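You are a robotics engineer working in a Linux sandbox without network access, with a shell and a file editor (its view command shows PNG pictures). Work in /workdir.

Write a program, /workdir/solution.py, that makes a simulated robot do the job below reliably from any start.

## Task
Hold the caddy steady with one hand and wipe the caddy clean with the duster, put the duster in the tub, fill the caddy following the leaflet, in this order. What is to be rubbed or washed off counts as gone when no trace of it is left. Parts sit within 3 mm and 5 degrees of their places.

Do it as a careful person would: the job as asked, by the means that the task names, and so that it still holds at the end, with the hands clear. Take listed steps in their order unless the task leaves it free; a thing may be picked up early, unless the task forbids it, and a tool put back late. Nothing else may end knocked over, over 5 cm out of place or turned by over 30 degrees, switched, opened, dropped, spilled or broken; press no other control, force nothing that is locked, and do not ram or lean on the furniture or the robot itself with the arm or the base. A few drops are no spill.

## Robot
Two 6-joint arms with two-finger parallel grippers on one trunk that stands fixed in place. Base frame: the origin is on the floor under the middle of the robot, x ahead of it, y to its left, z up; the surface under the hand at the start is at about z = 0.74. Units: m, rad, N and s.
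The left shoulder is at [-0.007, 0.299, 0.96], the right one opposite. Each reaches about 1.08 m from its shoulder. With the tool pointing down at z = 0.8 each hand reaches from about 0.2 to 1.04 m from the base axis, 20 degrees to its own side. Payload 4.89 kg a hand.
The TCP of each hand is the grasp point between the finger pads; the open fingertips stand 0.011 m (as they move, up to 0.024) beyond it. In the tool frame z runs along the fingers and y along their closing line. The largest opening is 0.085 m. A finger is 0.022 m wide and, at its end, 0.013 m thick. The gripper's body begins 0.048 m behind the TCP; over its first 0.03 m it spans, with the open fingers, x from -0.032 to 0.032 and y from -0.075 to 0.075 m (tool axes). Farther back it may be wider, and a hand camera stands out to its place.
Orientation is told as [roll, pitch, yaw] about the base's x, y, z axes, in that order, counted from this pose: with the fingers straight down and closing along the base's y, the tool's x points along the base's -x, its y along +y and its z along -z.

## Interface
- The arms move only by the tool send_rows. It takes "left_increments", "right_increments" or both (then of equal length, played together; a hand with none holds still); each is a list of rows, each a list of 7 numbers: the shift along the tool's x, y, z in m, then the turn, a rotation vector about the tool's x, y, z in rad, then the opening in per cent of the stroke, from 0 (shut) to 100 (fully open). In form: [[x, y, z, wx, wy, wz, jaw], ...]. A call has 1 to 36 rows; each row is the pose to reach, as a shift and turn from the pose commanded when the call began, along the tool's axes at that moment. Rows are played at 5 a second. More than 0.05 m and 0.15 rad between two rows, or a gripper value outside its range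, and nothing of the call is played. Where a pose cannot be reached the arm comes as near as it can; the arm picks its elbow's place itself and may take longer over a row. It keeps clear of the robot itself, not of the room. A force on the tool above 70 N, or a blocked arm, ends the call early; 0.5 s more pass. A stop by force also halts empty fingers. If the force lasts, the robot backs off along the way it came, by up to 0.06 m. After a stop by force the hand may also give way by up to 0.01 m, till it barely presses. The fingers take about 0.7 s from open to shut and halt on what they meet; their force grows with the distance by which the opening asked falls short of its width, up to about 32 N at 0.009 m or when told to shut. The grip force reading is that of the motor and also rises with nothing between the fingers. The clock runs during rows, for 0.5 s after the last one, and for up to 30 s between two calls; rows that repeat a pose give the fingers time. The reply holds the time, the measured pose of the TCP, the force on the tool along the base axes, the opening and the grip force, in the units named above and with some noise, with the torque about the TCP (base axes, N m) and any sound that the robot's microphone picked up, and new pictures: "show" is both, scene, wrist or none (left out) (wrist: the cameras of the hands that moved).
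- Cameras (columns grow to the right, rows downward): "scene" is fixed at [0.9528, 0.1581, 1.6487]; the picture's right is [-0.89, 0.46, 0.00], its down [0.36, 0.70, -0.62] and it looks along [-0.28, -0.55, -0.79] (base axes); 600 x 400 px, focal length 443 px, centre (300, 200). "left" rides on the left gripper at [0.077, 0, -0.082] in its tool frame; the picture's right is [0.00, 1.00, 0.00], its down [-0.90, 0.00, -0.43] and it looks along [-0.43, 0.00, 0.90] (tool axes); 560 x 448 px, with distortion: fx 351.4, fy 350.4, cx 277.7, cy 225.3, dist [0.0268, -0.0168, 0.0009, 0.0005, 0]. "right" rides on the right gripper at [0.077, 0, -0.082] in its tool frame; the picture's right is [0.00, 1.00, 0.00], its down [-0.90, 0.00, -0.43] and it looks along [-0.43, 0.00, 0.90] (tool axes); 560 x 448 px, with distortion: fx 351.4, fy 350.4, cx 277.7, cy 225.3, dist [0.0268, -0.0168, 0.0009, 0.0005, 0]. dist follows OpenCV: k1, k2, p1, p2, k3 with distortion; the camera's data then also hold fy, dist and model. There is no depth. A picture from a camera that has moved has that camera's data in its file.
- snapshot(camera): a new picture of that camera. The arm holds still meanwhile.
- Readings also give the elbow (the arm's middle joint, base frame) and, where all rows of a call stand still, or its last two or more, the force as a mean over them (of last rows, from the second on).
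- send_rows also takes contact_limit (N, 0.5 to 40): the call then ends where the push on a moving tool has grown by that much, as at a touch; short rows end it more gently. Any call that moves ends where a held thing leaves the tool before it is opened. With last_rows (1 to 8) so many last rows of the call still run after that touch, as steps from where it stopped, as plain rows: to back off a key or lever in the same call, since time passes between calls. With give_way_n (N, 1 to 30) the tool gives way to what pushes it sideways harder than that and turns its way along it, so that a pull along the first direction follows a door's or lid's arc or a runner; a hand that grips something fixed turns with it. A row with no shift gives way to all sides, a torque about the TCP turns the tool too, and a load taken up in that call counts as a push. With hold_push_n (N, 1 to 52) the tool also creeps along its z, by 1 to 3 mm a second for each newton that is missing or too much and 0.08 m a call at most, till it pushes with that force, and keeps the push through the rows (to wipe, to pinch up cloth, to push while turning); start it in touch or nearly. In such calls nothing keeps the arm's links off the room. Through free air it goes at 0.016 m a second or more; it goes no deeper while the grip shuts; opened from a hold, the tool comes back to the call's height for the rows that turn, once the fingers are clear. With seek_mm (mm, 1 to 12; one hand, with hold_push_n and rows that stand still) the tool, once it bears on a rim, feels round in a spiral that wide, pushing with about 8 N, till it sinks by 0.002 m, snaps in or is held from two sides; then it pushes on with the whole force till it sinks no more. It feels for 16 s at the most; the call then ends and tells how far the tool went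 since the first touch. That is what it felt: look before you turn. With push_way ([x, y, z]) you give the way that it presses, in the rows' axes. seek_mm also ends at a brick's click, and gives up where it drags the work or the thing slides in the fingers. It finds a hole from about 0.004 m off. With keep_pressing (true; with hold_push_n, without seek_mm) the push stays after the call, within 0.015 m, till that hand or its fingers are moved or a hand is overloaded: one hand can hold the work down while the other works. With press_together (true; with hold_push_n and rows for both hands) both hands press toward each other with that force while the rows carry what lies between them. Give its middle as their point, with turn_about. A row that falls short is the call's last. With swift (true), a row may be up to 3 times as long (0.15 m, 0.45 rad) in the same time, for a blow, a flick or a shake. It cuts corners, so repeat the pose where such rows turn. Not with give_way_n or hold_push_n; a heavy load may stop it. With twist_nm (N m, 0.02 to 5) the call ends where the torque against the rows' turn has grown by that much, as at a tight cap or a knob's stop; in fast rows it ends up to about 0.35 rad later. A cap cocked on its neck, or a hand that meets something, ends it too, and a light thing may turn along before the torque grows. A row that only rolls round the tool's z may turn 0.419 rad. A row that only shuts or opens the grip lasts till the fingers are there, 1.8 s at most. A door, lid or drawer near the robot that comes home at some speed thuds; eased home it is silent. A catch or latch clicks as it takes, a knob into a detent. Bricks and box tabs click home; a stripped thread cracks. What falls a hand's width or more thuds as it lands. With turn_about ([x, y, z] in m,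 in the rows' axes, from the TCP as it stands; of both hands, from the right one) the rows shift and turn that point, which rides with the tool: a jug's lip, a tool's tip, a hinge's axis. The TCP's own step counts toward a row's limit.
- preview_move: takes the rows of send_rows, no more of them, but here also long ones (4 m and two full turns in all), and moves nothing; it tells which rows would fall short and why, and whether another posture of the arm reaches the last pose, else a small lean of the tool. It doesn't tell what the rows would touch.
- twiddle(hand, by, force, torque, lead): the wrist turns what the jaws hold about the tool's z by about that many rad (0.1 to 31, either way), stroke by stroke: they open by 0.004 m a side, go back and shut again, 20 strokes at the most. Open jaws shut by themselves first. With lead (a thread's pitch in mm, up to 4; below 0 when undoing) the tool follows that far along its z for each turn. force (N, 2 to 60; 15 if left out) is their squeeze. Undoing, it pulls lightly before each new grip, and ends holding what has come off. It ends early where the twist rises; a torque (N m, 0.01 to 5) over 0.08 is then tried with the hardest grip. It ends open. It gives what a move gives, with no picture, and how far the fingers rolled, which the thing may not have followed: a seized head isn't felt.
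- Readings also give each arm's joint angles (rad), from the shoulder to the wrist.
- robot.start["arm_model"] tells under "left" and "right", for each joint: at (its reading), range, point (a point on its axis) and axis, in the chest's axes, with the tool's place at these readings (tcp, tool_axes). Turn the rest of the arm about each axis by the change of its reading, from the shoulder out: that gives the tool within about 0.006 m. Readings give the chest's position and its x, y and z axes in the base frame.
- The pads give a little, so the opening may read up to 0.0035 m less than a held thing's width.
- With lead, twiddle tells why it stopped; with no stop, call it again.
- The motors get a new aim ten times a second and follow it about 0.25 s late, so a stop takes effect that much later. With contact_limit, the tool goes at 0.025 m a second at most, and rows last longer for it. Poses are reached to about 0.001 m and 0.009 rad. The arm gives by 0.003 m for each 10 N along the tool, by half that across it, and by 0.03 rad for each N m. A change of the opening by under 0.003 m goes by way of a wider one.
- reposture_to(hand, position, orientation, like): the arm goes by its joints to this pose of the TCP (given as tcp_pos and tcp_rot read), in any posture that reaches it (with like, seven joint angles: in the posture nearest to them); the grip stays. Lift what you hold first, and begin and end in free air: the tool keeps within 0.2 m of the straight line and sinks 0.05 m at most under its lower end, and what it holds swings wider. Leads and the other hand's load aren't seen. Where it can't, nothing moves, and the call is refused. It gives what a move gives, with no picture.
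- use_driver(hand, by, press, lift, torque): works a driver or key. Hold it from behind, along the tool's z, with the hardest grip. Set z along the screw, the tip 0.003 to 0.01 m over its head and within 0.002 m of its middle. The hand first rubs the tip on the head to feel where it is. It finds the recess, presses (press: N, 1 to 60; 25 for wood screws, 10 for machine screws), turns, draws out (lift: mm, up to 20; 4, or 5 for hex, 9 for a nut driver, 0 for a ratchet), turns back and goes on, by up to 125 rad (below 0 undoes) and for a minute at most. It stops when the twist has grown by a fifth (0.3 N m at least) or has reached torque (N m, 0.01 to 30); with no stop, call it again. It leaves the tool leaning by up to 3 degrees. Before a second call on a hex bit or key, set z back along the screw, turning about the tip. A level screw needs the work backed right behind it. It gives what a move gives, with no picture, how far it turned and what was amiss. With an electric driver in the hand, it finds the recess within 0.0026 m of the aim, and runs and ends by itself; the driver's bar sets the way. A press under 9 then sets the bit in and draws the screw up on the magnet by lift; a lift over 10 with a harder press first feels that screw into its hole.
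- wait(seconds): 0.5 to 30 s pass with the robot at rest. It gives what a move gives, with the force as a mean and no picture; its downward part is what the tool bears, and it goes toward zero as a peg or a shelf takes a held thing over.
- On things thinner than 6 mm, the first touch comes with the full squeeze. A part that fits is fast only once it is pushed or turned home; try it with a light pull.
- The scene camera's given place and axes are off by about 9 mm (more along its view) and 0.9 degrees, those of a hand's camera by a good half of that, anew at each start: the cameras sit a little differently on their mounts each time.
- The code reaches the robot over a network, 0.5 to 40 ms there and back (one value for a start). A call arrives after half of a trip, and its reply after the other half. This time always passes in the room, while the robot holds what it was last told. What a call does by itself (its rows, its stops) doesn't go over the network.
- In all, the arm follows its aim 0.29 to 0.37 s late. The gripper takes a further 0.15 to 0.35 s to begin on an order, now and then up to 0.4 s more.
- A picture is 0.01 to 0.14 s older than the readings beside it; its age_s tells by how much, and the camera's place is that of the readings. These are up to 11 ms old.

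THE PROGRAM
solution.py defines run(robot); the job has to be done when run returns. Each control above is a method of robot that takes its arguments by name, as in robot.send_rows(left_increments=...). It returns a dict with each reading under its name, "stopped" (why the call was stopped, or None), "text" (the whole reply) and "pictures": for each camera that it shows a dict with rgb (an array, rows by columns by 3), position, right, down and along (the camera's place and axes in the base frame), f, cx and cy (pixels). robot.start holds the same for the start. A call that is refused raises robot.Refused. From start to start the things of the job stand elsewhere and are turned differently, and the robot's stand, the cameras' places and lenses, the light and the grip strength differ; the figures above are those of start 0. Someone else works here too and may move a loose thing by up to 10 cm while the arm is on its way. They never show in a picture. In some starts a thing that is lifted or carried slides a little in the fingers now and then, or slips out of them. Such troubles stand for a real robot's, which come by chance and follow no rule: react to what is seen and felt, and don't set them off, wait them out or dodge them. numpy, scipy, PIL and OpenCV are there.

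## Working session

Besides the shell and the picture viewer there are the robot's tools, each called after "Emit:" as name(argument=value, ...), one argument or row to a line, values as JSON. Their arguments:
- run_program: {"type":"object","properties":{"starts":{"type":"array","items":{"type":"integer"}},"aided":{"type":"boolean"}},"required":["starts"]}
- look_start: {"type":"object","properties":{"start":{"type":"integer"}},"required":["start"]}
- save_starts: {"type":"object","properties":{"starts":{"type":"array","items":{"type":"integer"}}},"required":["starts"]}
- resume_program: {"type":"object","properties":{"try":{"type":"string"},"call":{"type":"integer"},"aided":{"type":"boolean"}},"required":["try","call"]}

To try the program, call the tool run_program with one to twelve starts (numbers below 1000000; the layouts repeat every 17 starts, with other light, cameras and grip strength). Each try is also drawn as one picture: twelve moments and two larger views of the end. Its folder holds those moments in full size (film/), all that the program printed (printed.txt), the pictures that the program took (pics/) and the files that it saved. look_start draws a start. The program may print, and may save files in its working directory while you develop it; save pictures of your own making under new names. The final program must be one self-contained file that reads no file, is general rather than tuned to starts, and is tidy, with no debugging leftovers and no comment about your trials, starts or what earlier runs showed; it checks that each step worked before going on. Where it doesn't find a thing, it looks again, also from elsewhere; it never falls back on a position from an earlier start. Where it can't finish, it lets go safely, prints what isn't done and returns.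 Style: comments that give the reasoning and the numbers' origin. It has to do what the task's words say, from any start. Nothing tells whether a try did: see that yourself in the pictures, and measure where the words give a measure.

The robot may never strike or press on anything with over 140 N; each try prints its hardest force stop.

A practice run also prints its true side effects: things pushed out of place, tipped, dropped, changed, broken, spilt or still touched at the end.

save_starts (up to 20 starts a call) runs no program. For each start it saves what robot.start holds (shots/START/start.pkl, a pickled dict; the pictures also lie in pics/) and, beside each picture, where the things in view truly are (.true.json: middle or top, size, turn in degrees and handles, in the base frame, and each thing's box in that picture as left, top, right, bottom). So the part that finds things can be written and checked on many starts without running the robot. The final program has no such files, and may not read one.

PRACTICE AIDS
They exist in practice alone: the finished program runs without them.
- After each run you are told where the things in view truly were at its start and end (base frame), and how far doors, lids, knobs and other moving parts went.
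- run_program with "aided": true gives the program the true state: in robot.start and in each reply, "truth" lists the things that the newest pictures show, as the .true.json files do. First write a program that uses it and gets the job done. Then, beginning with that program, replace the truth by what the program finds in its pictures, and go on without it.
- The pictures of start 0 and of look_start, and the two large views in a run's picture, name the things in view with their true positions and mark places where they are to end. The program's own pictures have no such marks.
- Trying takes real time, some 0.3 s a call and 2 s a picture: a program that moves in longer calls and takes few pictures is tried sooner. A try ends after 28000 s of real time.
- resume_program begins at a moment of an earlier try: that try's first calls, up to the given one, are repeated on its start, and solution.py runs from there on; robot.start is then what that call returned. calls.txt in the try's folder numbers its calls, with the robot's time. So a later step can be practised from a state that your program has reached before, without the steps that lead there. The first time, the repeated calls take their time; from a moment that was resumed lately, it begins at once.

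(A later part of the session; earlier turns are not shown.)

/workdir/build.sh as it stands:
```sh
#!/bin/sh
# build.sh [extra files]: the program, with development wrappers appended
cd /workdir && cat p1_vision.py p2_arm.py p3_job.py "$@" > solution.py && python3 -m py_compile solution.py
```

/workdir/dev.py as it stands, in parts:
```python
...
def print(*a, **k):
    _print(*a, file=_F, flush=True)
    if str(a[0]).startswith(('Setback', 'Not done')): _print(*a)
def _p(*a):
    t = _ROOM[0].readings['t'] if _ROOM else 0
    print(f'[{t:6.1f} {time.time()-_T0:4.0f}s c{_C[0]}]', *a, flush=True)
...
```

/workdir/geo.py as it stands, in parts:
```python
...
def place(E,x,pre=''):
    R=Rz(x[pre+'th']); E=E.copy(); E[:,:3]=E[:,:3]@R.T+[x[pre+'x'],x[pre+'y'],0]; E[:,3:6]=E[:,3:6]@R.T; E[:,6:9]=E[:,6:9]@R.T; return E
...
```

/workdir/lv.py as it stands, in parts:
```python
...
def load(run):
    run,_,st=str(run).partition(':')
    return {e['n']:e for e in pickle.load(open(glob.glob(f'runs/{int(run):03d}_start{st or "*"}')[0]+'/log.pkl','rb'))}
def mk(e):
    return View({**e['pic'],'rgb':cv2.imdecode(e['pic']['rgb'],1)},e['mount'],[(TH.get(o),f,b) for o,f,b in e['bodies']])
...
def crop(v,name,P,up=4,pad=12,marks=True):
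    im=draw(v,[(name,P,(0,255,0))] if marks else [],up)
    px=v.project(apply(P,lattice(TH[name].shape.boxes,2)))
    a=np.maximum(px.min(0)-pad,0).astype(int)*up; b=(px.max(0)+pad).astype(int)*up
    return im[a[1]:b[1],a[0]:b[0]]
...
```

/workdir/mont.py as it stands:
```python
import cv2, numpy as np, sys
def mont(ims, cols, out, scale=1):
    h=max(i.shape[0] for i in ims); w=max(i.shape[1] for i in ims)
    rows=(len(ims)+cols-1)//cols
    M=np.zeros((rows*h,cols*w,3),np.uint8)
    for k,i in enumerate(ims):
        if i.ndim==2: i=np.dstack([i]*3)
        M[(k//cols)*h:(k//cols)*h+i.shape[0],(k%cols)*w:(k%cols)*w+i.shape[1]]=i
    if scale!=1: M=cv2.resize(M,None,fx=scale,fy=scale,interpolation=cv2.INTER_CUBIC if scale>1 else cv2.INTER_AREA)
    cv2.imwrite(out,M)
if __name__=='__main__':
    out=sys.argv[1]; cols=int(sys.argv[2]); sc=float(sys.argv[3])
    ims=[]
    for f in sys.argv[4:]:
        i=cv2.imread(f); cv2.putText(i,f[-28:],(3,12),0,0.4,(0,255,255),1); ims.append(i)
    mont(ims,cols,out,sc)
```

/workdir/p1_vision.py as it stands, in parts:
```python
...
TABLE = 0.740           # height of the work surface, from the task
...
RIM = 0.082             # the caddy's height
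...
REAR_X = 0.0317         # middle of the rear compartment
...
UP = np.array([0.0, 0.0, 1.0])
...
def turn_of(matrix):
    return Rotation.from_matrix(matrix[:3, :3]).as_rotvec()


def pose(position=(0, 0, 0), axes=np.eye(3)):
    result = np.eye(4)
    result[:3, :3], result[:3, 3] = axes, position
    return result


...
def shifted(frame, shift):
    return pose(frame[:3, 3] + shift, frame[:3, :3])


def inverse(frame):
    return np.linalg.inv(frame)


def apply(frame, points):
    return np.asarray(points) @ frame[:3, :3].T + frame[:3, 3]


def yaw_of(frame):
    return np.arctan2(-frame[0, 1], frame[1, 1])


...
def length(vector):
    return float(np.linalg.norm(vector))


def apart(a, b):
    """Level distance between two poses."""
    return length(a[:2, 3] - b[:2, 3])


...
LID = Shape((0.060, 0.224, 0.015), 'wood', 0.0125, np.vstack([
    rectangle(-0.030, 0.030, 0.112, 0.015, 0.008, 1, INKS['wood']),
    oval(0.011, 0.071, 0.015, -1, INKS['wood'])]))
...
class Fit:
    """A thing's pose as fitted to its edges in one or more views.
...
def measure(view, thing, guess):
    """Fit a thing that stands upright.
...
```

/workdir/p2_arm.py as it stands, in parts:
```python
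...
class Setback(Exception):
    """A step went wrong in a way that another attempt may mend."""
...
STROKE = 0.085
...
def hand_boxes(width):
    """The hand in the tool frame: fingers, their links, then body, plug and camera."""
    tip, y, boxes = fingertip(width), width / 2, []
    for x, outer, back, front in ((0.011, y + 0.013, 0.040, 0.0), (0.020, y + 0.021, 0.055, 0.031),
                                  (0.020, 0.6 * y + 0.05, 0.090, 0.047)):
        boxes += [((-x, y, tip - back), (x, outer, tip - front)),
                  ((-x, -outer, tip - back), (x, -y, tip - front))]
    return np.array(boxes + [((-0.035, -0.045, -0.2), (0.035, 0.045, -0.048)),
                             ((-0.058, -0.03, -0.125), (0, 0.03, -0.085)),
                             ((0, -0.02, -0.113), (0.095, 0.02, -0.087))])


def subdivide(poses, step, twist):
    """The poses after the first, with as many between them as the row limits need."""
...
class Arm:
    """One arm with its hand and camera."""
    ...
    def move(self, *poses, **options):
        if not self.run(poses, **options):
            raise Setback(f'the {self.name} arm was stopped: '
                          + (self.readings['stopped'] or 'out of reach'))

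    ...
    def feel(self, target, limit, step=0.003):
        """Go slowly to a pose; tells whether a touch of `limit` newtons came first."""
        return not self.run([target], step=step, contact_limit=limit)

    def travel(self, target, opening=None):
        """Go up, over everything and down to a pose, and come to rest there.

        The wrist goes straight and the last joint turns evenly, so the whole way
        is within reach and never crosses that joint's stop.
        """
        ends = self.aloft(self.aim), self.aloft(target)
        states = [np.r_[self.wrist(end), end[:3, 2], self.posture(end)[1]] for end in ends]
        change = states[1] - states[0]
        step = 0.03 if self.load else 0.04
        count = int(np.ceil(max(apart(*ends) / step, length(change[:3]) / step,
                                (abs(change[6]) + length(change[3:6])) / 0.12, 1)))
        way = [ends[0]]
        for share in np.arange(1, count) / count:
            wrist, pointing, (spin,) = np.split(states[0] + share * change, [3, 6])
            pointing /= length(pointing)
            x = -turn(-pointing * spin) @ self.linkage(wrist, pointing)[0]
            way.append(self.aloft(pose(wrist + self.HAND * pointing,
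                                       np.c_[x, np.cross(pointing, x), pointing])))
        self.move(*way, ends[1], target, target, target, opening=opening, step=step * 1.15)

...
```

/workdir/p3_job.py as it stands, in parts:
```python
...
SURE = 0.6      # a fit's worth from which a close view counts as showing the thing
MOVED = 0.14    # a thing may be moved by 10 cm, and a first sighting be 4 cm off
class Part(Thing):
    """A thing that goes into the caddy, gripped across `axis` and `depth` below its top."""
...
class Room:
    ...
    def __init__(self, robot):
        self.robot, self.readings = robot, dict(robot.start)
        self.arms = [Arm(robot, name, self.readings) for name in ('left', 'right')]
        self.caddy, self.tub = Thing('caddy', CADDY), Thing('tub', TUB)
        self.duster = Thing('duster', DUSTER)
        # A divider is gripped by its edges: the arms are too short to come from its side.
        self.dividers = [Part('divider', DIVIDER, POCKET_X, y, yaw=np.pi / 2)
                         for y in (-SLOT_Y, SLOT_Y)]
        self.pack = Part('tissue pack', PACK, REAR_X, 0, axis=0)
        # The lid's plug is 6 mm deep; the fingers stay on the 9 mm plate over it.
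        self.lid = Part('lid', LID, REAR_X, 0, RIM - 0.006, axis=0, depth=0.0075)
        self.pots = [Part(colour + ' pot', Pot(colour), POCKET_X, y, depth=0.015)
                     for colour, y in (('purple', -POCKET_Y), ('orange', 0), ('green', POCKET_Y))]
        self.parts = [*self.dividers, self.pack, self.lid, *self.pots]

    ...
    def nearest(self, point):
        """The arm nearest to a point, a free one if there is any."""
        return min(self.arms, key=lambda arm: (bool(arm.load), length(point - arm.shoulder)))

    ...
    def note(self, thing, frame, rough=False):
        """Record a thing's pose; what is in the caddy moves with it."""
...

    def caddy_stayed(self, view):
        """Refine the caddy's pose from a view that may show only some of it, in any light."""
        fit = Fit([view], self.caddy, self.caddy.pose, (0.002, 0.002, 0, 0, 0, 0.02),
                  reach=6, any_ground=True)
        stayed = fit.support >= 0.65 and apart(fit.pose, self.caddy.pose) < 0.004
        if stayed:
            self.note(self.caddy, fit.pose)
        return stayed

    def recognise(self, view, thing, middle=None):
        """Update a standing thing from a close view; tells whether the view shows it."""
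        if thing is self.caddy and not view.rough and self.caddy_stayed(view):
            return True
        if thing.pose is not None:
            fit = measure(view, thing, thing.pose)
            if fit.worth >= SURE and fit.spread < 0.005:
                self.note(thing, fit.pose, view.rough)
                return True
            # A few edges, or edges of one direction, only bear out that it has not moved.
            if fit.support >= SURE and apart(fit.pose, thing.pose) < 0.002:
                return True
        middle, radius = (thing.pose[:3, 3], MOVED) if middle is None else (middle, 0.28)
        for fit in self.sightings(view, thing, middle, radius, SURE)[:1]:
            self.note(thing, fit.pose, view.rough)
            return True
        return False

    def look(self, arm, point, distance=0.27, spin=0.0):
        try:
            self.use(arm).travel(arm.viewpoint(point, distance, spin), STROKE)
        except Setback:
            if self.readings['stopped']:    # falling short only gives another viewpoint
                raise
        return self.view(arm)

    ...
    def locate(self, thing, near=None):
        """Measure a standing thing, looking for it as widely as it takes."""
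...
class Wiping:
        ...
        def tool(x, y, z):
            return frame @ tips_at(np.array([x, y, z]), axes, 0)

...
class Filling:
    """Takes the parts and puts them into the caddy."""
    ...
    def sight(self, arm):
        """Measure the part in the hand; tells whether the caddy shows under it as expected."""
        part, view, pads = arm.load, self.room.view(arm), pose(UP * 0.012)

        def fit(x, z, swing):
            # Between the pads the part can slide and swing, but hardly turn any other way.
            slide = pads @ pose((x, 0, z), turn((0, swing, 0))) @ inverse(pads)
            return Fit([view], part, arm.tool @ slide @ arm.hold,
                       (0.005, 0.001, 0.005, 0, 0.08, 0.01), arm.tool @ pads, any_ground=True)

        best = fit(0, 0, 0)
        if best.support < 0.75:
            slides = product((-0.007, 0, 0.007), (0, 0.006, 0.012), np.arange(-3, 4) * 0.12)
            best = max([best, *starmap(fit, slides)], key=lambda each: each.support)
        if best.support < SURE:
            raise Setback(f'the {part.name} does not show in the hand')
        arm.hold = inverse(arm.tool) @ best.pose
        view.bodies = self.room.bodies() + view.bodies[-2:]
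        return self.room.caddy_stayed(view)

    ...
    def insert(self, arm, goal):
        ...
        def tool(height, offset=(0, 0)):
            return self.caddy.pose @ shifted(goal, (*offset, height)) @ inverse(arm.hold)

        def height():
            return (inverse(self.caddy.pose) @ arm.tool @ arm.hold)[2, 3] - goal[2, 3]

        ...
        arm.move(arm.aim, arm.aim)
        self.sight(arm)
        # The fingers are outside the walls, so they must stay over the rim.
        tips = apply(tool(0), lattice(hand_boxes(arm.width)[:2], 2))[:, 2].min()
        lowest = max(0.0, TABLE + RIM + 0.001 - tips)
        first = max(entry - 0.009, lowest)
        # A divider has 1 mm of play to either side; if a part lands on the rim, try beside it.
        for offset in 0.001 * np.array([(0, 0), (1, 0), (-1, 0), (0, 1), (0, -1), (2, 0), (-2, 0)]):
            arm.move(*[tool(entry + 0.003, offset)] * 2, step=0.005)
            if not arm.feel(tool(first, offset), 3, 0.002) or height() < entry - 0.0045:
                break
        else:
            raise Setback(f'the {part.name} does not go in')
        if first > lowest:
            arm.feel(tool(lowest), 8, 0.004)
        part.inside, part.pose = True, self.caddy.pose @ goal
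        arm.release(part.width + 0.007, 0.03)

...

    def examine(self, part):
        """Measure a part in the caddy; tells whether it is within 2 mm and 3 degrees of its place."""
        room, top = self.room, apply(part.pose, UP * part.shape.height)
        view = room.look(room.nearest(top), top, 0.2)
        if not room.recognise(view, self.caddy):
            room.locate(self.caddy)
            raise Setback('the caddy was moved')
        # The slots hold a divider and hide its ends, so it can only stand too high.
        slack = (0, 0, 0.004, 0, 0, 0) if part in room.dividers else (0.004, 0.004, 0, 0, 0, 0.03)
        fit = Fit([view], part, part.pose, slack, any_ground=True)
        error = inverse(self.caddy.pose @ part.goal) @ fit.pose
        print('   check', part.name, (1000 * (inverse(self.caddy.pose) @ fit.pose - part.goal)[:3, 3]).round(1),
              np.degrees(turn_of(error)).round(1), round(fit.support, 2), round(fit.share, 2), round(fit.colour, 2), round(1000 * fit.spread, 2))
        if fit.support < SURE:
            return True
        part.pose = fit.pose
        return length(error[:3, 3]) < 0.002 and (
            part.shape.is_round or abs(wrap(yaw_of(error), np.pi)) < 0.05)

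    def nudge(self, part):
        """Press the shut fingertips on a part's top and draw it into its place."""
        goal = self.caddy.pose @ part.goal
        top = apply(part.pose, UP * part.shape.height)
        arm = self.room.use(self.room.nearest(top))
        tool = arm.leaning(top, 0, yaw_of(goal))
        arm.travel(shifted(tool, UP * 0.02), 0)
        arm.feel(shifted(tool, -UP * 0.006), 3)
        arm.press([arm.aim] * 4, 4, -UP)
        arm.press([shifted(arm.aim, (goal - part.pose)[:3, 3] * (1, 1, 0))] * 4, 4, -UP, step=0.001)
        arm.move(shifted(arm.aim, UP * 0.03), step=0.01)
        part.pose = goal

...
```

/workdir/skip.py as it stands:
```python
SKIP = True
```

```bash
cd /workdir; for s in 1 2 3 5 7 8 9 10 11 12 13 14; do echo "== $s"; grep -h "check\|truth errors\|stowed" runs/014_start$s/log.txt | sed 's/  */ /g; s/check //; s/\[ /[/g' | awk '!/divider/ || n++<3' | cut -c1-170 | tr '\n' '|'; echo; grep -h specks runs/014_start$s/log.txt | python3 -c "
import sys
for l in sys.stdin:
    a=eval(l.split('specks')[1]); print([x[2] for x in a][::17] ,sum(x[2]>40 for x in a), a[18], a[0])"; done
```

```text
== 1
 stowed 112.22999999999999 0.0| divider [-0. 0. 1.5] [0. 0. -0.] 1.0 0.26 1.0 1.37| divider [0. -0. 2.9] [0. 0. 0.] 1.0 0.26 1.0 1.67| divider [0. -0. 2.1] [0. 0. 0.] 1.0 0.26 1.0 1.48| tissue pack [0.1 -1.1 -0. ] [0. 0. -0.1] 0.96 0.66 0.93 0.15| lid [-1. -0.7 -0. ] [0. 0. 0.1] 0.95 0.95 1.0 0.12| purple pot [-0.7 -1.2 -0. ] [0. 0. 0.] 0.89 0.93 0.99 0.11| orange pot [0.9 0.2 -0. ] [0. 0. 0.] 0.85 0.95 0.82 0.11| green pot [-0.1 0.6 -0. ] [0. 0. -0.] 0.87 0.93 1.0 0.11|
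[778, 323] 19 [-52, 43, 315] [16, 45, 778]
[20, 12] 0 [54, 38, 12] [66, 9, 20]
== 2
 stowed 115.38 0.0| divider [0. 0. 1.3] [0. 0. -0.] 0.97 0.41 1.0 3.79| divider [-0. -0. 0.6] [0. 0. 0.] 1.0 0.41 1.0 3.57| tissue pack [-0.3 1.3 -0. ] [0. 0. 0.1] 0.95 0.68 0.91 0.12| lid [-1.2 0.4 -0. ] [0. 0. -0.1] 0.81 1.0 1.0 0.13| purple pot [0.6 -0.2 -0. ] [0. 0. 0.] 0.92 0.92 0.99 0.12| orange pot [-1. 0.9 -0. ] [0. 0. 0.] 0.85 0.89 0.9 0.11| green pot [-2.8 0.2 -0. ] [0. 0. 0.] 0.9 0.89 1.0 0.11| green pot [-0. -0.1 -0. ] [0. 0. 0.] 0.95 0.92 1.0 0.11|truth errors divider 0.3 -0.8 1; divider 0.7 -0.8 1; pack -0.1 1.1 1; lid -0.9 -0.1 -1; tooth 0.6 -0.5 5; stirrer -1.4 0.8 5; sugar -0.8 -0.4 5|
[823, 365] 19 [-52, 42, 324] [-20, 62, 823]
[18, 13] 0 [-24, 15, 13] [-62, 30, 18]
== 3
 stowed 117.63 0.0| divider [-0. -0. 4.2] [0. 0. -0.] 1.0 0.28 1.0 1.41| divider [0. -0. 4.5] [0. 0. -0.] 1.0 0.28 0.99 1.49| divider [0. -0. 5.3] [0. 0. -0.] 1.0 0.28 0.93 1.45|
[664, 279] 19 [-23, 56, 251] [16, 45, 664]
[19, 11] 0 [77, 59, 11] [-96, 39, 19]
== 5
 stowed 126.08999999999999 0.0| divider [-0. -0. 3.8] [0. 0. 0.] 0.72 0.28 1.0 3.48| divider [-0. -0. 3.3] [0. 0. 0.] 0.72 0.26 1.0 3.6| divider [-0. -0. 3.7] [0. 0. -0.] 0.78 0.28 1.0 3.51|
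[778, 342] 19 [-52, 42, 325] [17, 44, 778]
[17, 11] 0 [30, 70, 11] [-35, 29, 17]
== 7
 stowed 110.61 0.0| divider [-0. 0. 3.6] [0. 0. 0.] 1.0 0.28 0.99 0.97| divider [-0. 0. 3.4] [0. 0. 0.] 1.0 0.26 0.99 0.98| divider [-0. 0. 3.2] [0. 0. -0.] 1.0 0.26 1.0 0.95|
[808, 362] 19 [-53, 43, 326] [16, 44, 808]
[26, 13] 0 [13, 33, 13] [-104, 25, 26]
== 8
 stowed 122.22 0.0| divider [-0. 0. 0.8] [0. 0. -0.] 1.0 0.26 1.0 1.36| divider [-0. -0. 2.] [0. 0. -0.] 1.0 0.26 1.0 1.66| divider [0. 0. 0.5] [0. 0. -0.] 1.0 0.26 1.0 1.79| tissue pack [0.3 1.7 -0. ] [0. 0. 0.1] 0.94 0.67 1.0 0.14| lid [-0.3 -0. 0. ] [0. 0. 0.3] 0.95 0.95 1.0 0.11| purple pot [-0.8 0.4 -0. ] [0. 0. -0.] 0.86 0.92 0.99 0.11| orange pot [-0.3 -0.2 -0. ] [0. 0. -0.] 0.83 0.92 0.84 0.11| green pot [-0.3 -0. -0. ] [0. 0. -0.] 0.96 0.92 1.0 0.11|
[845, 365] 19 [-53, 43, 330] [-20, 62, 845]
[21, 12] 0 [-26, 34, 12] [-26, 9, 21]
== 9
 stowed 87.3 0.0| divider [0. -0. -0.1] [0. 0. -0.] 1.0 0.25 1.0 0.64| divider [0. -0. -1.6] [0. 0. -0.] 1.0 0.28 1.0 0.55| tissue pack [-1.1 -0.2 -0. ] [0. 0. -0.1] 0.97 0.68 0.99 0.11| lid [-0.6 0.4 -0. ] [0. 0. -0.2] 1.0 0.95 1.0 0.1| purple pot [0.3 -0.5 -0. ] [0. 0. 0.] 0.9 1.0 0.97 0.1|truth errors divider 0.8 -0.8 1; divider 0.3 -0.6 1; pack -1.2 -1.1 1; lid -0.6 -0.3 -1; tooth -0.0 -1.2 5; stirrer 126.5 -92.2 -25; sugar 186.8 -455.1 6|
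[671, 286] 19 [-22, 56, 256] [17, 44, 671]
[16, 10] 0 [-95, 30, 10] [-41, 30, 16]
== 10
 stowed 122.39999999999999 0.0| divider [0. 0. 2.] [0. 0. 0.] 1.0 0.26 1.0 1.69| divider [0. 0. 2.6] [0. 0. 0.] 1.0 0.26 1.0 1.65| divider [-0. 0. 3.1] [0. 0. -0.] 1.0 0.26 1.0 1.63|
[852, 374] 20 [-23, 56, 371] [-20, 62, 852]
[18, 12] 0 [-72, 39, 12] [-104, 24, 18]
== 11
 stowed 127.53 0.0| divider [0. 0. -1.6] [0. 0. -0.] 1.0 0.39 1.0 3.54| divider [-0. 0. -1.8] [0. 0. -0.] 1.0 0.25 1.0 2.69| tissue pack [2.3 0.3 -0. ] [0. 0. 0.] 0.92 0.54 0.93 0.12| tissue pack [0.6 0. -0. ] [0. 0. -0.] 0.97 0.68 0.91 0.11| lid [0.1 -0.9 0. ] [0. 0. -0.1] 0.98 0.97 1.0 0.12| purple pot [-0.6 0.1 -0. ] [0. 0. 0.] 0.95 0.93 1.0 0.1| orange pot [-0. -0. -0.] [0. 0. 0.] 0.88 0.93 0.88 0.1| green pot [-0.7 0.7 -0. ] [0. 0. 0.] 0.94 0.93 1.0 0.1|truth errors divider -1.0 0.1 1; divider -0.4 -0.5 1; pack -0.4 0.2 1; lid -0.1 -0.8 -1; tooth -1.3 0.7 5; stirrer -0.7 -0.2 5; sugar -0.7 0.9 5|
[767, 348] 19 [-53, 43, 340] [-20, 62, 767]
[22, 12] 0 [28, 24, 12] [-104, 34, 22]
== 12
 stowed 113.31 0.0| divider [0. 0. -2.6] [0. 0. 0.] 0.94 0.26 1.0 1.03| divider [-0. 0. -1.7] [0. 0. -0.] 0.94 0.25 1.0 0.96| divider [0. -0. 0.7] [0. 0. 180.] 1.0 0.26 1.0 1.06| tissue pack [-0.5 -0.1 -0. ] [0. 0. -0.4] 0.93 0.64 1.0 0.14| lid [-0.9 -0.6 -0. ] [0. 0. 0.1] 0.9 0.92 1.0 0.12| purple pot [-0.8 -0.1 -0. ] [0. 0. 0.] 0.93 0.98 0.99 0.1| orange pot [-0.4 -0.2 -0. ] [0. 0. 0.] 0.81 0.98 0.92 0.11| green pot [-1.2 -0.8 -0. ] [0. 0. -0.] 0.84 0.94 1.0 0.11|
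[700, 288] 19 [-23, 56, 280] [17, 45, 700]
[18, 11] 0 [-91, 24, 10] [-3, 33, 18]
== 13
 stowed 112.22999999999999 0.0| divider [0. 0. -1.5] [0. 0. 0.] 1.0 0.25 1.0 3.18| divider [-0. -0. 0.2] [0. 0. 0.] 1.0 0.41 1.0 3.57| tissue pack [0.2 -0.6 -0. ] [0. 0. 0.4] 0.98 0.69 0.91 0.12| lid [-0.5 0.6 -0. ] [0. 0. -0.1] 1.0 0.97 1.0 0.11| purple pot [-1. 0.2 -0. ] [0. 0. 0.] 0.96 0.92 1.0 0.1| orange pot [0.1 -1.1 -0. ] [0. 0. 0.] 0.96 0.94 0.74 0.1| green pot [0.3 0.1 -0. ] [0. 0. 0.] 0.53 0.95 0.49 0.14|truth errors divider 0.0 0.5 0; divider 1.0 0.0 0; pack 0.1 -1.0 0; lid -0.1 0.0 -1; tooth -1.8 -0.3 5; stirrer 0.2 -0.8 5; sugar -1.8 -2.0 5|
[786, 353] 19 [-52, 43, 337] [-20, 62, 786]
[23, 11] 0 [95, 23, 11] [104, 34, 23]
== 14
 stowed 121.5 0.0| divider [-0. -0. 3.7] [0. 0. 0.] 1.0 0.26 1.0 1.63| divider [-0. -0. 4.2] [0. 0. -0.] 0.89 0.29 0.97 1.98| divider [0. 0. 4.5] [0. 0. 0.] 1.0 0.28 0.95 1.89|
[784, 335] 19 [-22, 55, 314] [-19, 62, 784]
[19, 12] 0 [-13, 20, 11] [20, 19, 19]
```

```bash
cd /workdir; for s in 2 13; do awk '/locate green pot/{n++} /take green/{f=1} f' runs/014_start$s/log.txt | cut -c1-175 | head -34; echo; done
```

```text
[ 496.5 1811s c222] take green pot
[ 496.5 1813s c222]   plan left grip (-7.9 0.0 99.5 | 0.0 -22.0 0.0) flip (0.0 0.0 0.0 | 0.0 0.0 0.0)
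[ 511.5 1826s c226]   fit v54 recognise green pot (876.1 -123.0 745.0 | 0.0 0.0 -2.9) d (-0.5 -0.9 0.0 | 0.0 0.0 -2.4) sup 0.59 sh 1.00 col 0.69 w 0.59 sp 0.23
[ 511.5 1826s c226]   fit v54 recognise green pot (877.9 -123.0 743.5 | 0.0 0.0 -3.0) d (1.4 -0.8 -1.5 | 0.0 0.0 -2.5) sup 0.60 sh 1.00 col 0.70 w 0.60 sp 0.43
[ 511.5 1826s c226]   sight v54 green pot
Setback: the green pot is not where it was
[ 511.5 1826s c226] locate green pot
[ 511.5 1826s c226] confirm green pot 
[ 523.3 1837s c230]   fit v55 recognise green pot (876.5 -122.1 745.0 | 0.0 0.0 0.3) d (-0.0 0.1 0.0 | 0.0 0.0 0.8) sup 0.88 sh 1.00 col 0.96 w 0.88 sp 0.17
[ 523.3 1837s c230] take green pot
[ 523.3 1838s c230]   plan left grip (-7.9 0.0 99.5 | 0.0 -22.0 0.0) flip (0.0 0.0 0.0 | 0.0 0.0 0.0)
[ 537.9 1852s c234]   fit v56 recognise green pot (876.2 -123.1 745.0 | 0.0 0.0 -3.1) d (-0.3 -1.1 0.0 | 0.0 0.0 -2.6) sup 0.55 sh 1.00 col 0.65 w 0.55 sp 0.22
[ 537.9 1852s c234]   fit v56 recognise green pot (878.1 -123.0 743.6 | 0.0 0.0 2.8) d (1.5 -0.9 -1.4 | 0.0 0.0 3.3) sup 0.61 sh 1.00 col 0.66 w 0.61 sp 0.46
[ 537.9 1852s c234]   sight v56 green pot
Setback: the green pot is not where it was
[ 537.9 1852s c234] locate green pot
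[ 537.9 1852s c234] confirm green pot 
[ 549.6 1866s c238]   fit v57 recognise green pot (876.6 -122.2 745.0 | 0.0 0.0 -0.5) d (0.0 -0.1 0.0 | 0.0 0.0 -0.0) sup 0.90 sh 1.00 col 0.97 w 0.90 sp 0.15
[ 549.6 1866s c238] take green pot
[ 549.6 1867s c238]   plan left grip (-7.9 0.0 99.5 | 0.0 -22.0 0.0) flip (0.0 0.0 0.0 | 0.0 0.0 0.0)
[ 564.2 1882s c242]   fit v58 recognise green pot (876.3 -123.2 745.0 | 0.0 0.0 -2.4) d (-0.3 -1.0 0.0 | 0.0 0.0 -1.9) sup 0.57 sh 1.00 col 0.66 w 0.57 sp 0.23
[ 564.2 1882s c242]   fit v58 recognise green pot (878.4 -123.1 743.4 | 0.0 0.0 0.3) d (1.8 -0.8 -1.6 | 0.0 0.0 0.8) sup 0.59 sh 1.00 col 0.68 w 0.59 sp 0.41
[ 564.2 1882s c242]   sight v58 green pot
Setback: the green pot is not where it was
[ 564.2 1882s c242] locate green pot
[ 564.2 1882s c242] confirm green pot 
[ 576.2 1894s c246]   fit v59 recognise green pot (876.9 -122.2 745.0 | 0.0 0.0 -0.5) d (0.3 0.1 0.0 | 0.0 0.0 0.0) sup 0.91 sh 1.00 col 0.95 w 0.91 sp 0.15
[ 576.2 1894s c246] take green pot
[ 576.2 1896s c246]   plan left grip (-7.9 0.0 99.5 | 0.0 -22.0 0.0) flip (0.0 0.0 0.0 | 0.0 0.0 0.0)
[ 590.8 1911s c250]   fit v60 recognise green pot (877.0 -123.0 745.0 | 0.0 0.0 -2.1) d (0.1 -0.8 0.0 | 0.0 0.0 -1.6) sup 0.62 sh 1.00 col 0.66 w 0.62 sp 0.23
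[ 590.8 1911s c250]   fit v60 recognise green pot (878.3 -122.9 743.7 | 0.0 0.0 -1.2) d (1.4 -0.7 -1.3 | 0.0 0.0 -0.7) sup 0.64 sh 1.00 col 0.69 w 0.64 sp 0.38
[ 594.5 1914s c252]   feel False err [-0.1  1.3 -1.2] F [0.2, -0.4, 0.8]
[ 596.6 1916s c253]   grip 0 0.0506 37.1
[ 597.8 1918s c254] insert left 

[ 504.8 1846s c232] take green pot
[ 504.8 1848s c232]   plan left grip (-7.9 0.0 99.5 | 0.0 -22.0 0.0) flip (0.0 0.0 0.0 | 0.0 0.0 0.0)
[ 519.7 1862s c236]   fit v54 recognise green pot (876.6 -123.1 745.0 | 0.0 0.0 2.2) d (-0.3 0.2 0.0 | 0.0 0.0 2.5) sup 0.62 sh 1.00 col 0.72 w 0.62 sp 0.21
[ 519.7 1862s c236]   fit v54 recognise green pot (877.7 -123.0 744.0 | 0.0 0.0 0.5) d (0.8 0.3 -1.0 | 0.0 0.0 0.8) sup 0.66 sh 1.00 col 0.75 w 0.66 sp 0.36
[ 523.2 1865s c238]   feel False err [-0.8  0.8 -0.7] F [-0.5, 0.4, -0.1]
[ 525.0 1866s c239]   grip 0 0.0507 41.3
[ 526.2 1868s c240] insert left 
[ 532.0 1877s c243]   truth sugar pot off [1. 0. 5.] yaw -101.0 tilt 1
[ 532.0 1878s c243]   fit v55 fit green pot (710.1 337.6 862.3 | -0.5 0.1 -10.8) d (0.8 0.1 0.2 | -0.1 -0.0 0.3) sup 0.93 sh 0.86 col 0.14 w 0.50 sp 0.29
[ 532.0 1878s c243]   fit v55 caddy_stayed caddy (725.0 258.5 740.0 | 0.0 0.0 -11.2) d (-0.5 -0.4 0.0 | 0.0 0.0 -0.0) sup 0.84 sh 0.28 col 1.00 w 0.84 sp 0.17
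[ 532.0 1878s c243]   hold (28.4 0.1 95.1 | 180.0 -22.0 179.7) True
[ 535.7 1882s c245]   feel False err [-1.1 -0.3 -0.3] F [0.0, -0.1, -0.7]
[ 536.7 1885s c247]   truth sugar pot off [-0.  0.  5.] yaw -101.0 tilt 0
[ 536.7 1885s c247]   fit v56 fit green pot (707.9 336.7 834.7 | -0.1 -0.5 -11.1) d (-0.3 -0.4 0.9 | -0.1 -0.6 0.2) sup 0.86 sh 0.84 col 0.10 w 0.43 sp 0.41
[ 536.7 1885s c247]   fit v56 caddy_stayed caddy (724.9 258.2 740.0 | 0.0 0.0 -11.1) d (-0.0 -0.3 0.0 | 0.0 0.0 0.1) sup 0.96 sh 0.26 col 1.00 w 0.96 sp 0.12
[ 536.7 1885s c247]   hold (28.4 -0.3 94.1 | 180.0 -21.4 179.4) True
[ 540.1 1889s c249]   feel False err [-0.3  0.8  0.5] F [-0.9, -0.2, -0.2]
[ 544.1 1894s c250]   feel False err [-0.6 -1.  -0.1] F [0.5, 0.9, -0.2]
[ 545.3 1895s c251]   grip 0.057999999999999996 0.0574 0.1
[ 549.4 1902s c254]   fit v57 caddy_stayed caddy (725.6 258.5 740.0 | 0.0 0.0 -11.2) d (0.6 0.5 0.0 | 0.0 0.0 -0.1) sup 1.00 sh 0.34 col 1.00 w 1.00 sp 0.13
[ 549.4 1902s c254]   fit v57 examine green pot (710.4 337.3 743.5 | 0.0 0.0 -11.2) d (0.3 0.1 0.0 | 0.0 0.0 0.0) sup 0.53 sh 0.95 col 0.49 w 0.47 sp 0.14
   check green pot [ 0.3  0.1 -0. ] [0. 0. 0.] 0.53 0.95 0.49 0.14
[ 553.7 1905s c255] end
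truth errors divider 0.0 0.5 0; divider 1.0 0.0 0; pack 0.1 -1.0 0; lid -0.1 0.0 -1; tooth -1.8 -0.3 5; stirrer 0.2 -0.8 5; sugar -1.8 -2.0 5
```

```bash
cd /workdir; cat > t17.py <<'E'
from lv import *
ims=[]
for run,ns in (('14:2',(54,55,62,63)),('14:13',(54,56,57))):
    L=load(run)
    for n in ns:
        f=[f for f in L[n]['fits'] if f[0]=='green pot'][0]
        im=crop(mk(L[n]),'green pot',f[3],3,14); s=420/max(im.shape[:2]); ims.append(cv2.resize(im,None,fx=s,fy=s,interpolation=cv2.INTER_AREA))
H=max(i.shape[0] for i in ims); W=max(i.shape[1] for i in ims)
mont([cv2.copyMakeBorder(i,0,H-i.shape[0],0,W-i.shape[1],0) for i in ims],4,'my/a.png',1)
E
python3 t17.py; awk '/insert left/{n++} n>=7' runs/014_start2/log.txt | cut -c1-170 | head -16
```

```text
(no output)
```

View /workdir/my/a.png

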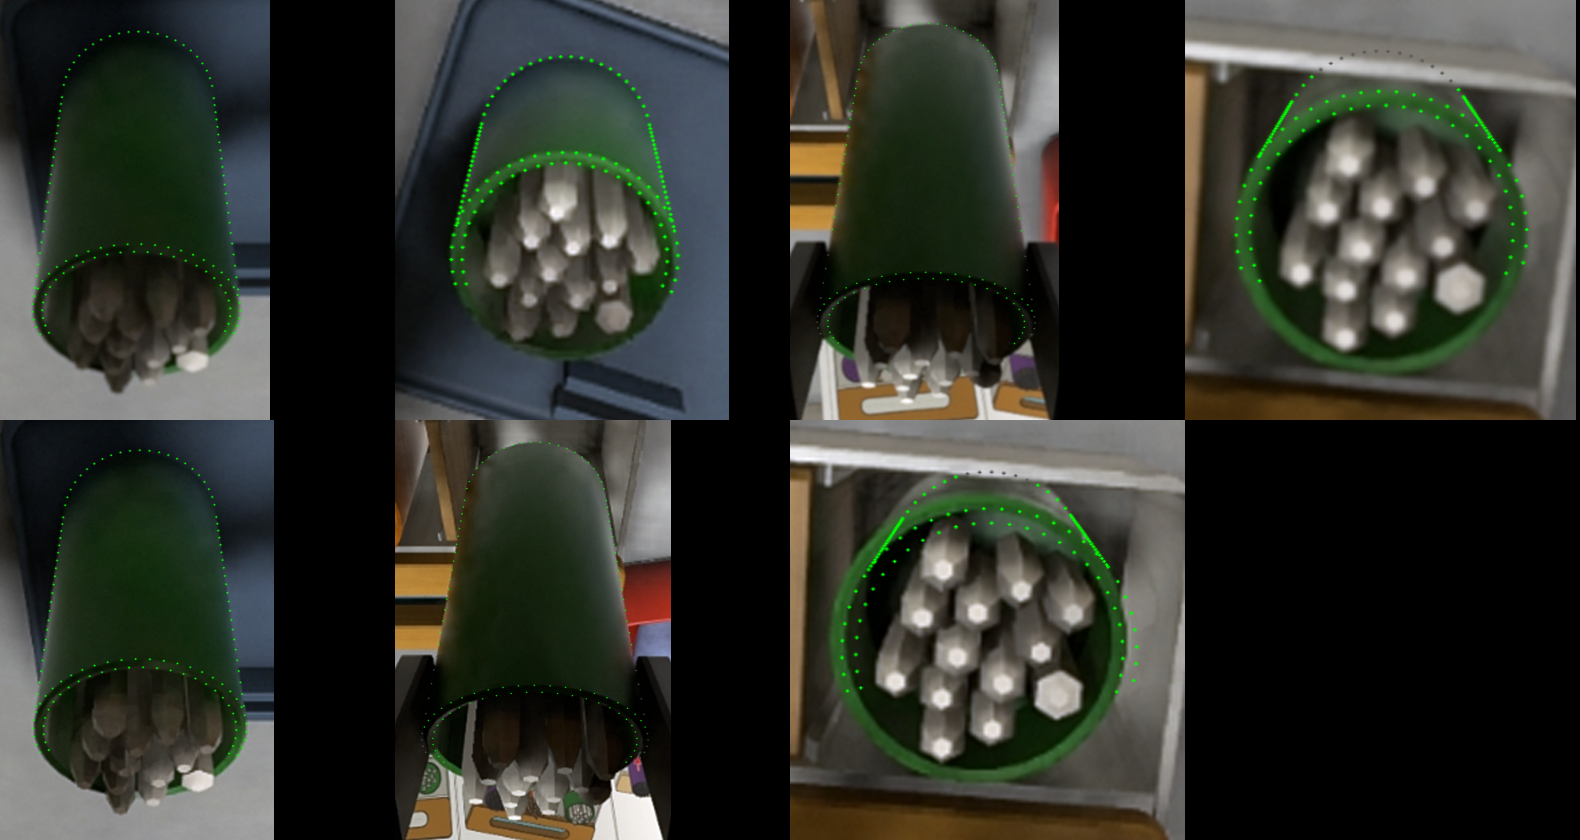

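```bash
cd /workdir; python3 - <<'E'
import glob,re,numpy as np
for d in sorted(glob.glob('runs/014_start*')+glob.glob('runs/013_start16')):
    T=open(d+'/log.txt').read().splitlines()
    for l in T:
        m=re.search(r'fit v(\d+) fit (.*?) \(.*\) d \((.*)\) sup (\S+)',l)
        if m:
            v=np.array(m[3].replace('|','').split(),float)
            if np.linalg.norm(v[:3])>2.2 or abs(v[3:]).max()>1.5 or float(m[4])<0.78: print(d[-7:],m[1],m[2],v,m[4])
        if 'feel True' in l and 'F [' in l and not any(k in ''.join(T[max(0,T.index(l)-4):T.index(l)]) for k in ('pinch','nudge')): print(d[-7:],l[:100])
        if 'seek_caddy' in l or 'held thing' in l: print(d[-7:],l[:150])
E
grep -n "take green" -A22 runs/014_start2/log.txt | sed -n '/grip 0 0.05/,$p' | head -20 | cut -c1-170; grep -A14 "take orange" runs/014_start9/log.txt | cut -c1-170
```

```text
start16 36 divider [ 0.7 -0.4 -7.2  0.   0.   0. ] 1.00
start16 51 lid [ 0.6 -0.  -2.4  0.5 -0.   0.3] 0.92
_start1 60 green pot [ 0.3  0.8  2.6  0.  -1.4 -0.1] 0.84
start11 [ 410.9 1721s c177]   feel True err [ 0.7 -0.4  4.7] F [0.3, -0.5, 0.3]
start12 37 tissue pack [ 0.1 -0.1 -2.6 -0.   0.  -0. ] 0.95
start12 [ 411.9 1760s c182]   feel True err [ 0.3 -0.4  3. ] F [-0.4, -0.1, 1.3]
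start12 [ 414.7 1764s c184]   feel True err [-0.4  0.9  3.8] F [-0.5, 0.1, -0.3]
start12 [ 417.7 1767s c186]   feel True err [ 1.  -0.1  2.9] F [-0.5, 0.9, -0.5]
start13 [ 287.2 1565s c122]   feel True err [0.8 0.8 7.7] F [-1.4, -0.9, -0.1]
start13 [ 289.6 1569s c124]   feel True err [-0.4 -0.6  7.6] F [-0.4, 0.5, -1.0]
start13 [ 394.4 1706s c174]   feel True err [-0.5  0.5  3.3] F [0.8, 0.4, -1.0]
start13 [ 397.3 1710s c176]   feel True err [ 0.1 -0.1  2.6] F [-0.3, -0.1, -1.2]
start13 [ 399.9 1714s c178]   feel True err [-0.5 -0.3  4.8] F [0.7, 0.4, 1.1]
_start2 [ 393.0 1682s c170]   feel True err [ 0.   0.5 -0.5] F [-0.3, 0.0, 1.1]
_start9 [ 315.8 1694s c145]   feel True err [-0.4  0.3  6.9] F [0.1, 0.3, -0.2]
_start9 [ 318.6 1698s c147]   feel True err [-0.1  0.2  7. ] F [0.0, -0.7, -0.5]
_start9 [ 454.4 1876s c225]   reply send_rows stopped in row 12 (right hand): the held thing left the tool; the commanded pose is now the measured one ['heard
251-[ 596.6 1916s c253]   grip 0 0.0506 37.1
252-[ 597.8 1918s c254] insert left 
253-[ 603.8 1926s c257]   truth sugar pot off [ 1. -0.  5.] yaw -102.0 tilt 0
254-[ 603.8 1926s c257]   fit v61 fit green pot (726.0 329.8 864.6 | -0.1 -0.2 -12.7) d (0.5 -0.2 0.5 | 0.0 0.1 -0.1) sup 0.90 sh 0.84 col 0.10 w 0.45 sp 0.45
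255-[ 603.8 1926s c257]   fit v61 caddy_stayed caddy (738.0 252.5 740.0 | 0.0 0.0 -12.8) d (-0.2 -0.4 0.0 | 0.0 0.0 -0.0) sup 0.85 sh 0.30 col 1.00 w 0.85 sp 0.18
256-[ 603.8 1926s c257]   hold (29.4 -0.2 94.0 | 180.0 -22.1 -179.9) True
257-[ 607.5 1930s c259]   feel False err [ 0.3  0.9 -1.9] F [-1.0, -0.1, -1.0]
258-[ 608.6 1933s c261]   truth sugar pot off [0. 0. 5.] yaw -102.0 tilt 0
259-[ 608.6 1933s c261]   fit v62 fit green pot (725.1 332.6 831.5 | -0.1 0.0 -12.6) d (0.5 0.1 -0.4 | -0.1 0.1 0.1) sup 0.88 sh 0.84 col 0.11 w 0.45 sp 0.37
260-[ 608.6 1933s c261]   fit v62 caddy_stayed caddy (738.1 252.4 740.0 | 0.0 0.0 -12.8) d (0.2 -0.1 0.0 | 0.0 0.0 -0.0) sup 0.86 sh 0.27 col 1.00 w 0.86 sp 0.16
261-[ 608.6 1933s c261]   hold (29.0 -0.2 94.6 | 180.0 -22.1 179.9) True
262-[ 612.1 1936s c263]   feel False err [-0.1  1.2 -0.4] F [0.0, -0.1, -1.8]
263-[ 616.2 1940s c264]   feel False err [-1.9  0.3  0.1] F [0.2, 0.3, -0.5]
264-[ 617.5 1941s c265]   grip 0.057999999999999996 0.0576 0.0
265-[ 621.8 1946s c268]   fit v63 caddy_stayed caddy (738.6 252.6 740.0 | 0.0 0.0 -12.8) d (0.4 0.3 0.0 | 0.0 0.0 0.1) sup 1.00 sh 0.34 col 1.00 w 1.00 sp 0.12
266-[ 621.8 1946s c268]   fit v63 examine green pot (722.4 332.5 743.5 | 0.0 0.0 -12.8) d (-2.8 0.2 0.0 | 0.0 0.0 0.0) sup 0.90 sh 0.89 col 1.00 w 0.90 sp 0.11
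267-   check green pot [-2.8  0.2 -0. ] [0. 0. 0.] 0.9 0.89 1.0 0.11
268:[ 621.8 1946s c268] take green pot
269-[ 621.8 1952s c268]   plan left grip (0.0 0.0 101.0 | 0.0 0.0 0.0) flip (0.0 0.0 0.0 | 0.0 0.0 0.0)
270-[ 630.9 1959s c270]   fit v64 recognise green pot (722.6 332.6 743.5 | 0.0 0.0 -11.6) d (0.2 0.2 0.0 | 0.0 0.0 1.2) sup 0.85 sh 0.74 col 0.92 w 0.85 sp 0.13
[ 442.0 1858s c218] take orange pot
[ 442.0 1860s c218]   plan right grip (0.0 0.0 101.0 | 0.0 0.0 0.0) flip (0.0 0.0 0.0 | 0.0 0.0 0.0)
[ 447.7 1866s c220]   fit v58 recognise orange pot (657.8 -583.2 745.0 | 0.0 0.0 -44.4) d (-0.4 -0.7 0.0 | 0.0 0.0 0.3) sup 0.91 sh 1.00 col 0.97 w 0.91 sp 0.10
[ 451.2 1868s c222]   feel False err [ 0.1 -0.2 -1. ] F [0.3, 0.1, 0.4]
[ 453.1 1871s c223]   grip 0 0.0508 19.9
[ 454.4 1872s c224] insert right 
[ 454.4 1876s c225]   reply send_rows stopped in row 12 (right hand): the held thing left the tool; the commanded pose is now the measured one ['heard']
Setback: the orange pot slipped out of the right hand
[ 457.3 1876s c225] locate orange pot
[ 457.3 1876s c225] confirm orange pot 
[ 461.6 1881s c227]   fit v59 recognise orange pot (654.9 -581.8 745.0 | 0.0 0.0 -44.7) d (-3.0 -1.0 0.0 | 0.0 0.0 0.0) sup 0.00 sh 1.00 col 0.00 w 0.00 sp 6.46
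[ 461.6 1881s c227]   fit v59 recognise orange pot (657.9 -582.0 743.2 | 0.0 0.0 -44.7) d (-0.8 0.9 -1.8 | 0.0 0.0 -0.0) sup 0.00 sh 1.00 col 0.00 w 0.00 sp 4.82
[ 461.6 1881s c227]   sight v59 orange pot
[ 464.1 1886s c229]   sight v60 orange pot
[ 468.2 1892s c231]   sight v61 orange pot
```

```bash
cd /workdir; python3 - <<'E'
def rep(a,b,cnt=1):
    global s
    assert s.count(a)>=1,a
    s=s.replace(a,b,cnt)
s=open('p2_arm.py').read()
rep('''    def travel(self, target, opening=None):''','''    def true_up(self, target):
        """Take out the level error, up to 2 mm, that the joints' friction leaves after a move."""
        for _ in range(3):
            miss = (target - self.tool)[:3, 3] * (1, 1, 0)
            if length(miss) > 0.0006:
                self.move(shifted(self.aim, 0.8 * miss))

    def travel(self, target, opening=None):''')
rep("((-0.035, -0.045, -0.2), (0.035, 0.045, -0.048)),","((-0.035, -0.045, -0.2), (0.035, 0.045, -0.048)),\n                             ((-0.055, -0.055, -0.3), (0.055, 0.055, -0.16)),")
rep("then body, plug and camera.","then body, wrist, plug and camera.")
open('p2_arm.py','w').write(s)
s=open('p3_job.py').read()
a=s.index('    def caddy_stayed(self, view):'); b=s.index('        middle, radius = (thing.pose[:3, 3], MOVED)')
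s=s[:a]+'''    def stayed(self, view, thing):
        """Refine a well-known pose from a view that may show only some of the thing, in any light."""
        fit = Fit([view], thing, thing.pose, (0.002, 0.002, 0, 0, 0, 0.02), reach=6, any_ground=True)
        stayed = not view.rough and fit.support >= 0.65 and apart(fit.pose, thing.pose) < 0.004
        if stayed:
            self.note(thing, fit.pose)
        return stayed

    def recognise(self, view, thing, middle=None):
        """Update a standing thing from a close view; tells whether the view shows it."""
        if thing.pose is not None:
            fit = measure(view, thing, thing.pose)
            clear = fit.worth >= SURE and fit.spread < 0.005
            if clear:
                self.note(thing, fit.pose, view.rough)
            # Shadows can reverse the edges of the grey caddy, and dim those of a dark pot.
            if (thing is self.caddy or not clear) and fit.colour > 0.4 and self.stayed(view, thing):
                return True
            if clear:
                return True
'''+s[b:]
rep("self.room.caddy_stayed(view)","self.room.stayed(view, self.caddy)")
rep('''        # The lid's plug is 6 mm deep; the fingers stay on the 9 mm plate over it.
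        self.lid = Part('lid', LID, REAR_X, 0, RIM - 0.006, axis=0, depth=0.0075)''','''        # The lid is a 9 mm plate on a 6 mm plug, half of which is in when the fingers meet the rim.
        self.lid = Part('lid', LID, REAR_X, 0, RIM - 0.006, axis=0, depth=0.011)''')
rep('''            arm.move(*[tool(entry + 0.003, offset)] * 2, step=0.005)
            if not arm.feel(tool(first, offset), 3, 0.002) or height() < entry - 0.0045:''','''            arm.move(*[tool(entry + 0.003, offset)] * 2, step=0.005)
            arm.true_up(tool(entry + 0.003, offset))
            if not arm.feel(tool(first, offset), 3, 0.002) or height() < entry - 0.0045:''')
rep('''            arm.feel(tool(lowest), 8, 0.004)
''','''            arm.feel(tool(lowest + 0.001), 8, 0.004)
        if part is self.room.pack or part.shape.is_round:   # nothing guides these
            arm.true_up(tool(lowest))
''')
a=s.index('    def examine(self, part):'); b=s.index('    def nudge(self, part):')
s=s[:a]+'''    def examine(self, part):
        """Measure a part in the caddy; tells whether it is within 2 mm and 3 degrees of its place."""
        room, top = self.room, apply(part.pose, UP * part.shape.height)
        slotted = part in room.dividers
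        view = room.look(room.nearest(top), top, 0.2, 1.4 * slotted)
        if not room.recognise(view, self.caddy):
            room.locate(self.caddy)
            raise Setback('the caddy was moved')
        goal = self.caddy.pose @ part.goal
        if slotted:     # it can only stick too high in its slots, which shows from the side
            slack, shifts = (0, 0, 0.005, 0, 0, 0), np.outer((0, 8, 16), UP)
        else:
            slack = (0.004, 0.004, 0, 0, 0, 0.03)
            shifts = np.array([(0, 0, 0), (3, 0, 0), (-3, 0, 0), (0, 4, 0), (0, -4, 0)])
        fit = max((Fit([view], part, shifted(goal, 0.001 * shift), slack, any_ground=True)
                   for shift in shifts), key=lambda each: each.worth)
        error = inverse(goal) @ fit.pose
        print('   check', part.name, (1000 * (inverse(self.caddy.pose) @ fit.pose - part.goal)[:3, 3]).round(1),
              np.degrees(yaw_of(error)).round(1), round(fit.support, 2), round(fit.share, 2), round(fit.colour, 2), round(1000 * fit.spread, 2))
        if fit.worth < SURE:
            return True
        part.pose = fit.pose
        return length(error[:2, 3]) < 0.002 and error[2, 3] < 0.005 and abs(yaw_of(error)) < 0.05

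'''+s[b:]
open('p3_job.py','w').write(s)
E
cat > drop.py <<'E'

# ---- development only: let go of parts on purpose, to practise on fallen ones
import zlib
_RNG = []
DROPS = {}
_ar = Arm.run
def _droprun(self, poses, opening=None, step=0.04, twist=0.135, **options):
    if not _RNG: _RNG.append(np.random.default_rng(zlib.crc32(np.asarray(self.robot.start['pictures']['scene']['rgb']).tobytes()) + SEED))
    rng, part = _RNG[0], self.load
    if part and sys._getframe(2).f_code.co_name == 'travel' and len(poses) > 9 and id(part) not in DROPS:
        DROPS[id(part)] = rng.random() < CHANCE.get(part.name.split()[-1], 0)
        if DROPS[id(part)]:
            rows = subdivide([self.aim, *poses], step, twist)
            k = int(rng.integers(1, len(rows) - 2)); _p('DROP', part.name, k, len(rows))
            head = rows[:max(1, k - 2)]; _ar(self, head[:-3] or head[:1], step=0.045) if len(head) > 4 else None
            rest = rows[max(0, len(head) - 3) if len(head) > 4 else 0:k + 3]
            moves = [inverse(self.aim) @ r for r in rest]
            jaws = [0] * (len(rest) - 4) + [min(100, 100 * (self.width + 0.014) / STROKE)] * 4
            self.robot.send_rows(**{self.name + '_increments': [[*m[:3, 3].tolist(), *turn_of(m).tolist(), j] for m, j in zip(moves, jaws[-len(rest):])]})
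            self.aim = rest[-1]
            return _ar(self, [self.aim], opening=0)
    return _ar(self, poses, opening, step, twist, **options)
Arm.run = _droprun
E
cat > collect.py <<'E'
SEED = 0; CHANCE = dict(divider=0.55, pack=0.6, lid=0.6, pot=0.5)
_ff = Filling.fill
def _fill(self, part):
    try: _ff(self, part)
    except Setback as e:
        if 'slipped' not in str(e): raise
        room = self.room; arm = [a for a in room.arms if a.name in str(e)][0]
        near = np.array([*apply(arm.tool, UP * 0.02)[:2], TABLE + 0.03]); part.pose = None
        room.robot.wait(seconds=3)
        key = {'divider': 'divider', 'tissue pack': 'pack', 'lid': 'lid', 'purple pot': 'tooth', 'orange pot': 'stirrer', 'green pot': 'sugar'}[part.name]
        for spin in (0, 1.5, -1.5):
            v = room.look(room.nearest(near), near, 0.30, spin)
            v.log['fallen'] = (part.name, near)
            _p('FALLEN', v.n, part.name, near.round(3), [{k: t[k] for k in t if k in ('centre', 'yaw', 'tilt')} for t in room.readings['truth'] if key in t['name'] and 'tray' not in t['name']])
Filling.fill = _fill
_att = attempt
def attempt(step): _att(step); return True
E
./build.sh dev.py skip.py drop.py collect.py; python3 -c "
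import json;print(json.load(open('shots/0/pics/'+[f for f in __import__('os').listdir('shots/0/pics') if 'true' in f][0]))[:3])" 2>&1 | cut -c1-900
```

```text
Traceback (most recent call last):
  File "<string>", line 2, in <module>
    import json;print(json.load(open('shots/0/pics/'+[f for f in __import__('os').listdir('shots/0/pics') if 'true' in f][0]))[:3])
                      ~~~~~~~~~~~~~~~~~~~~~~~~~~~~~~~~~~~~~~~~~~~~~~~~~~~~~~~~~~~~~~~~~~~~~~~~~~~~~~~~~~~~~~~~~~~~~~~~~~~~~~~~^^^^
KeyError: slice(None, 3, None)
```

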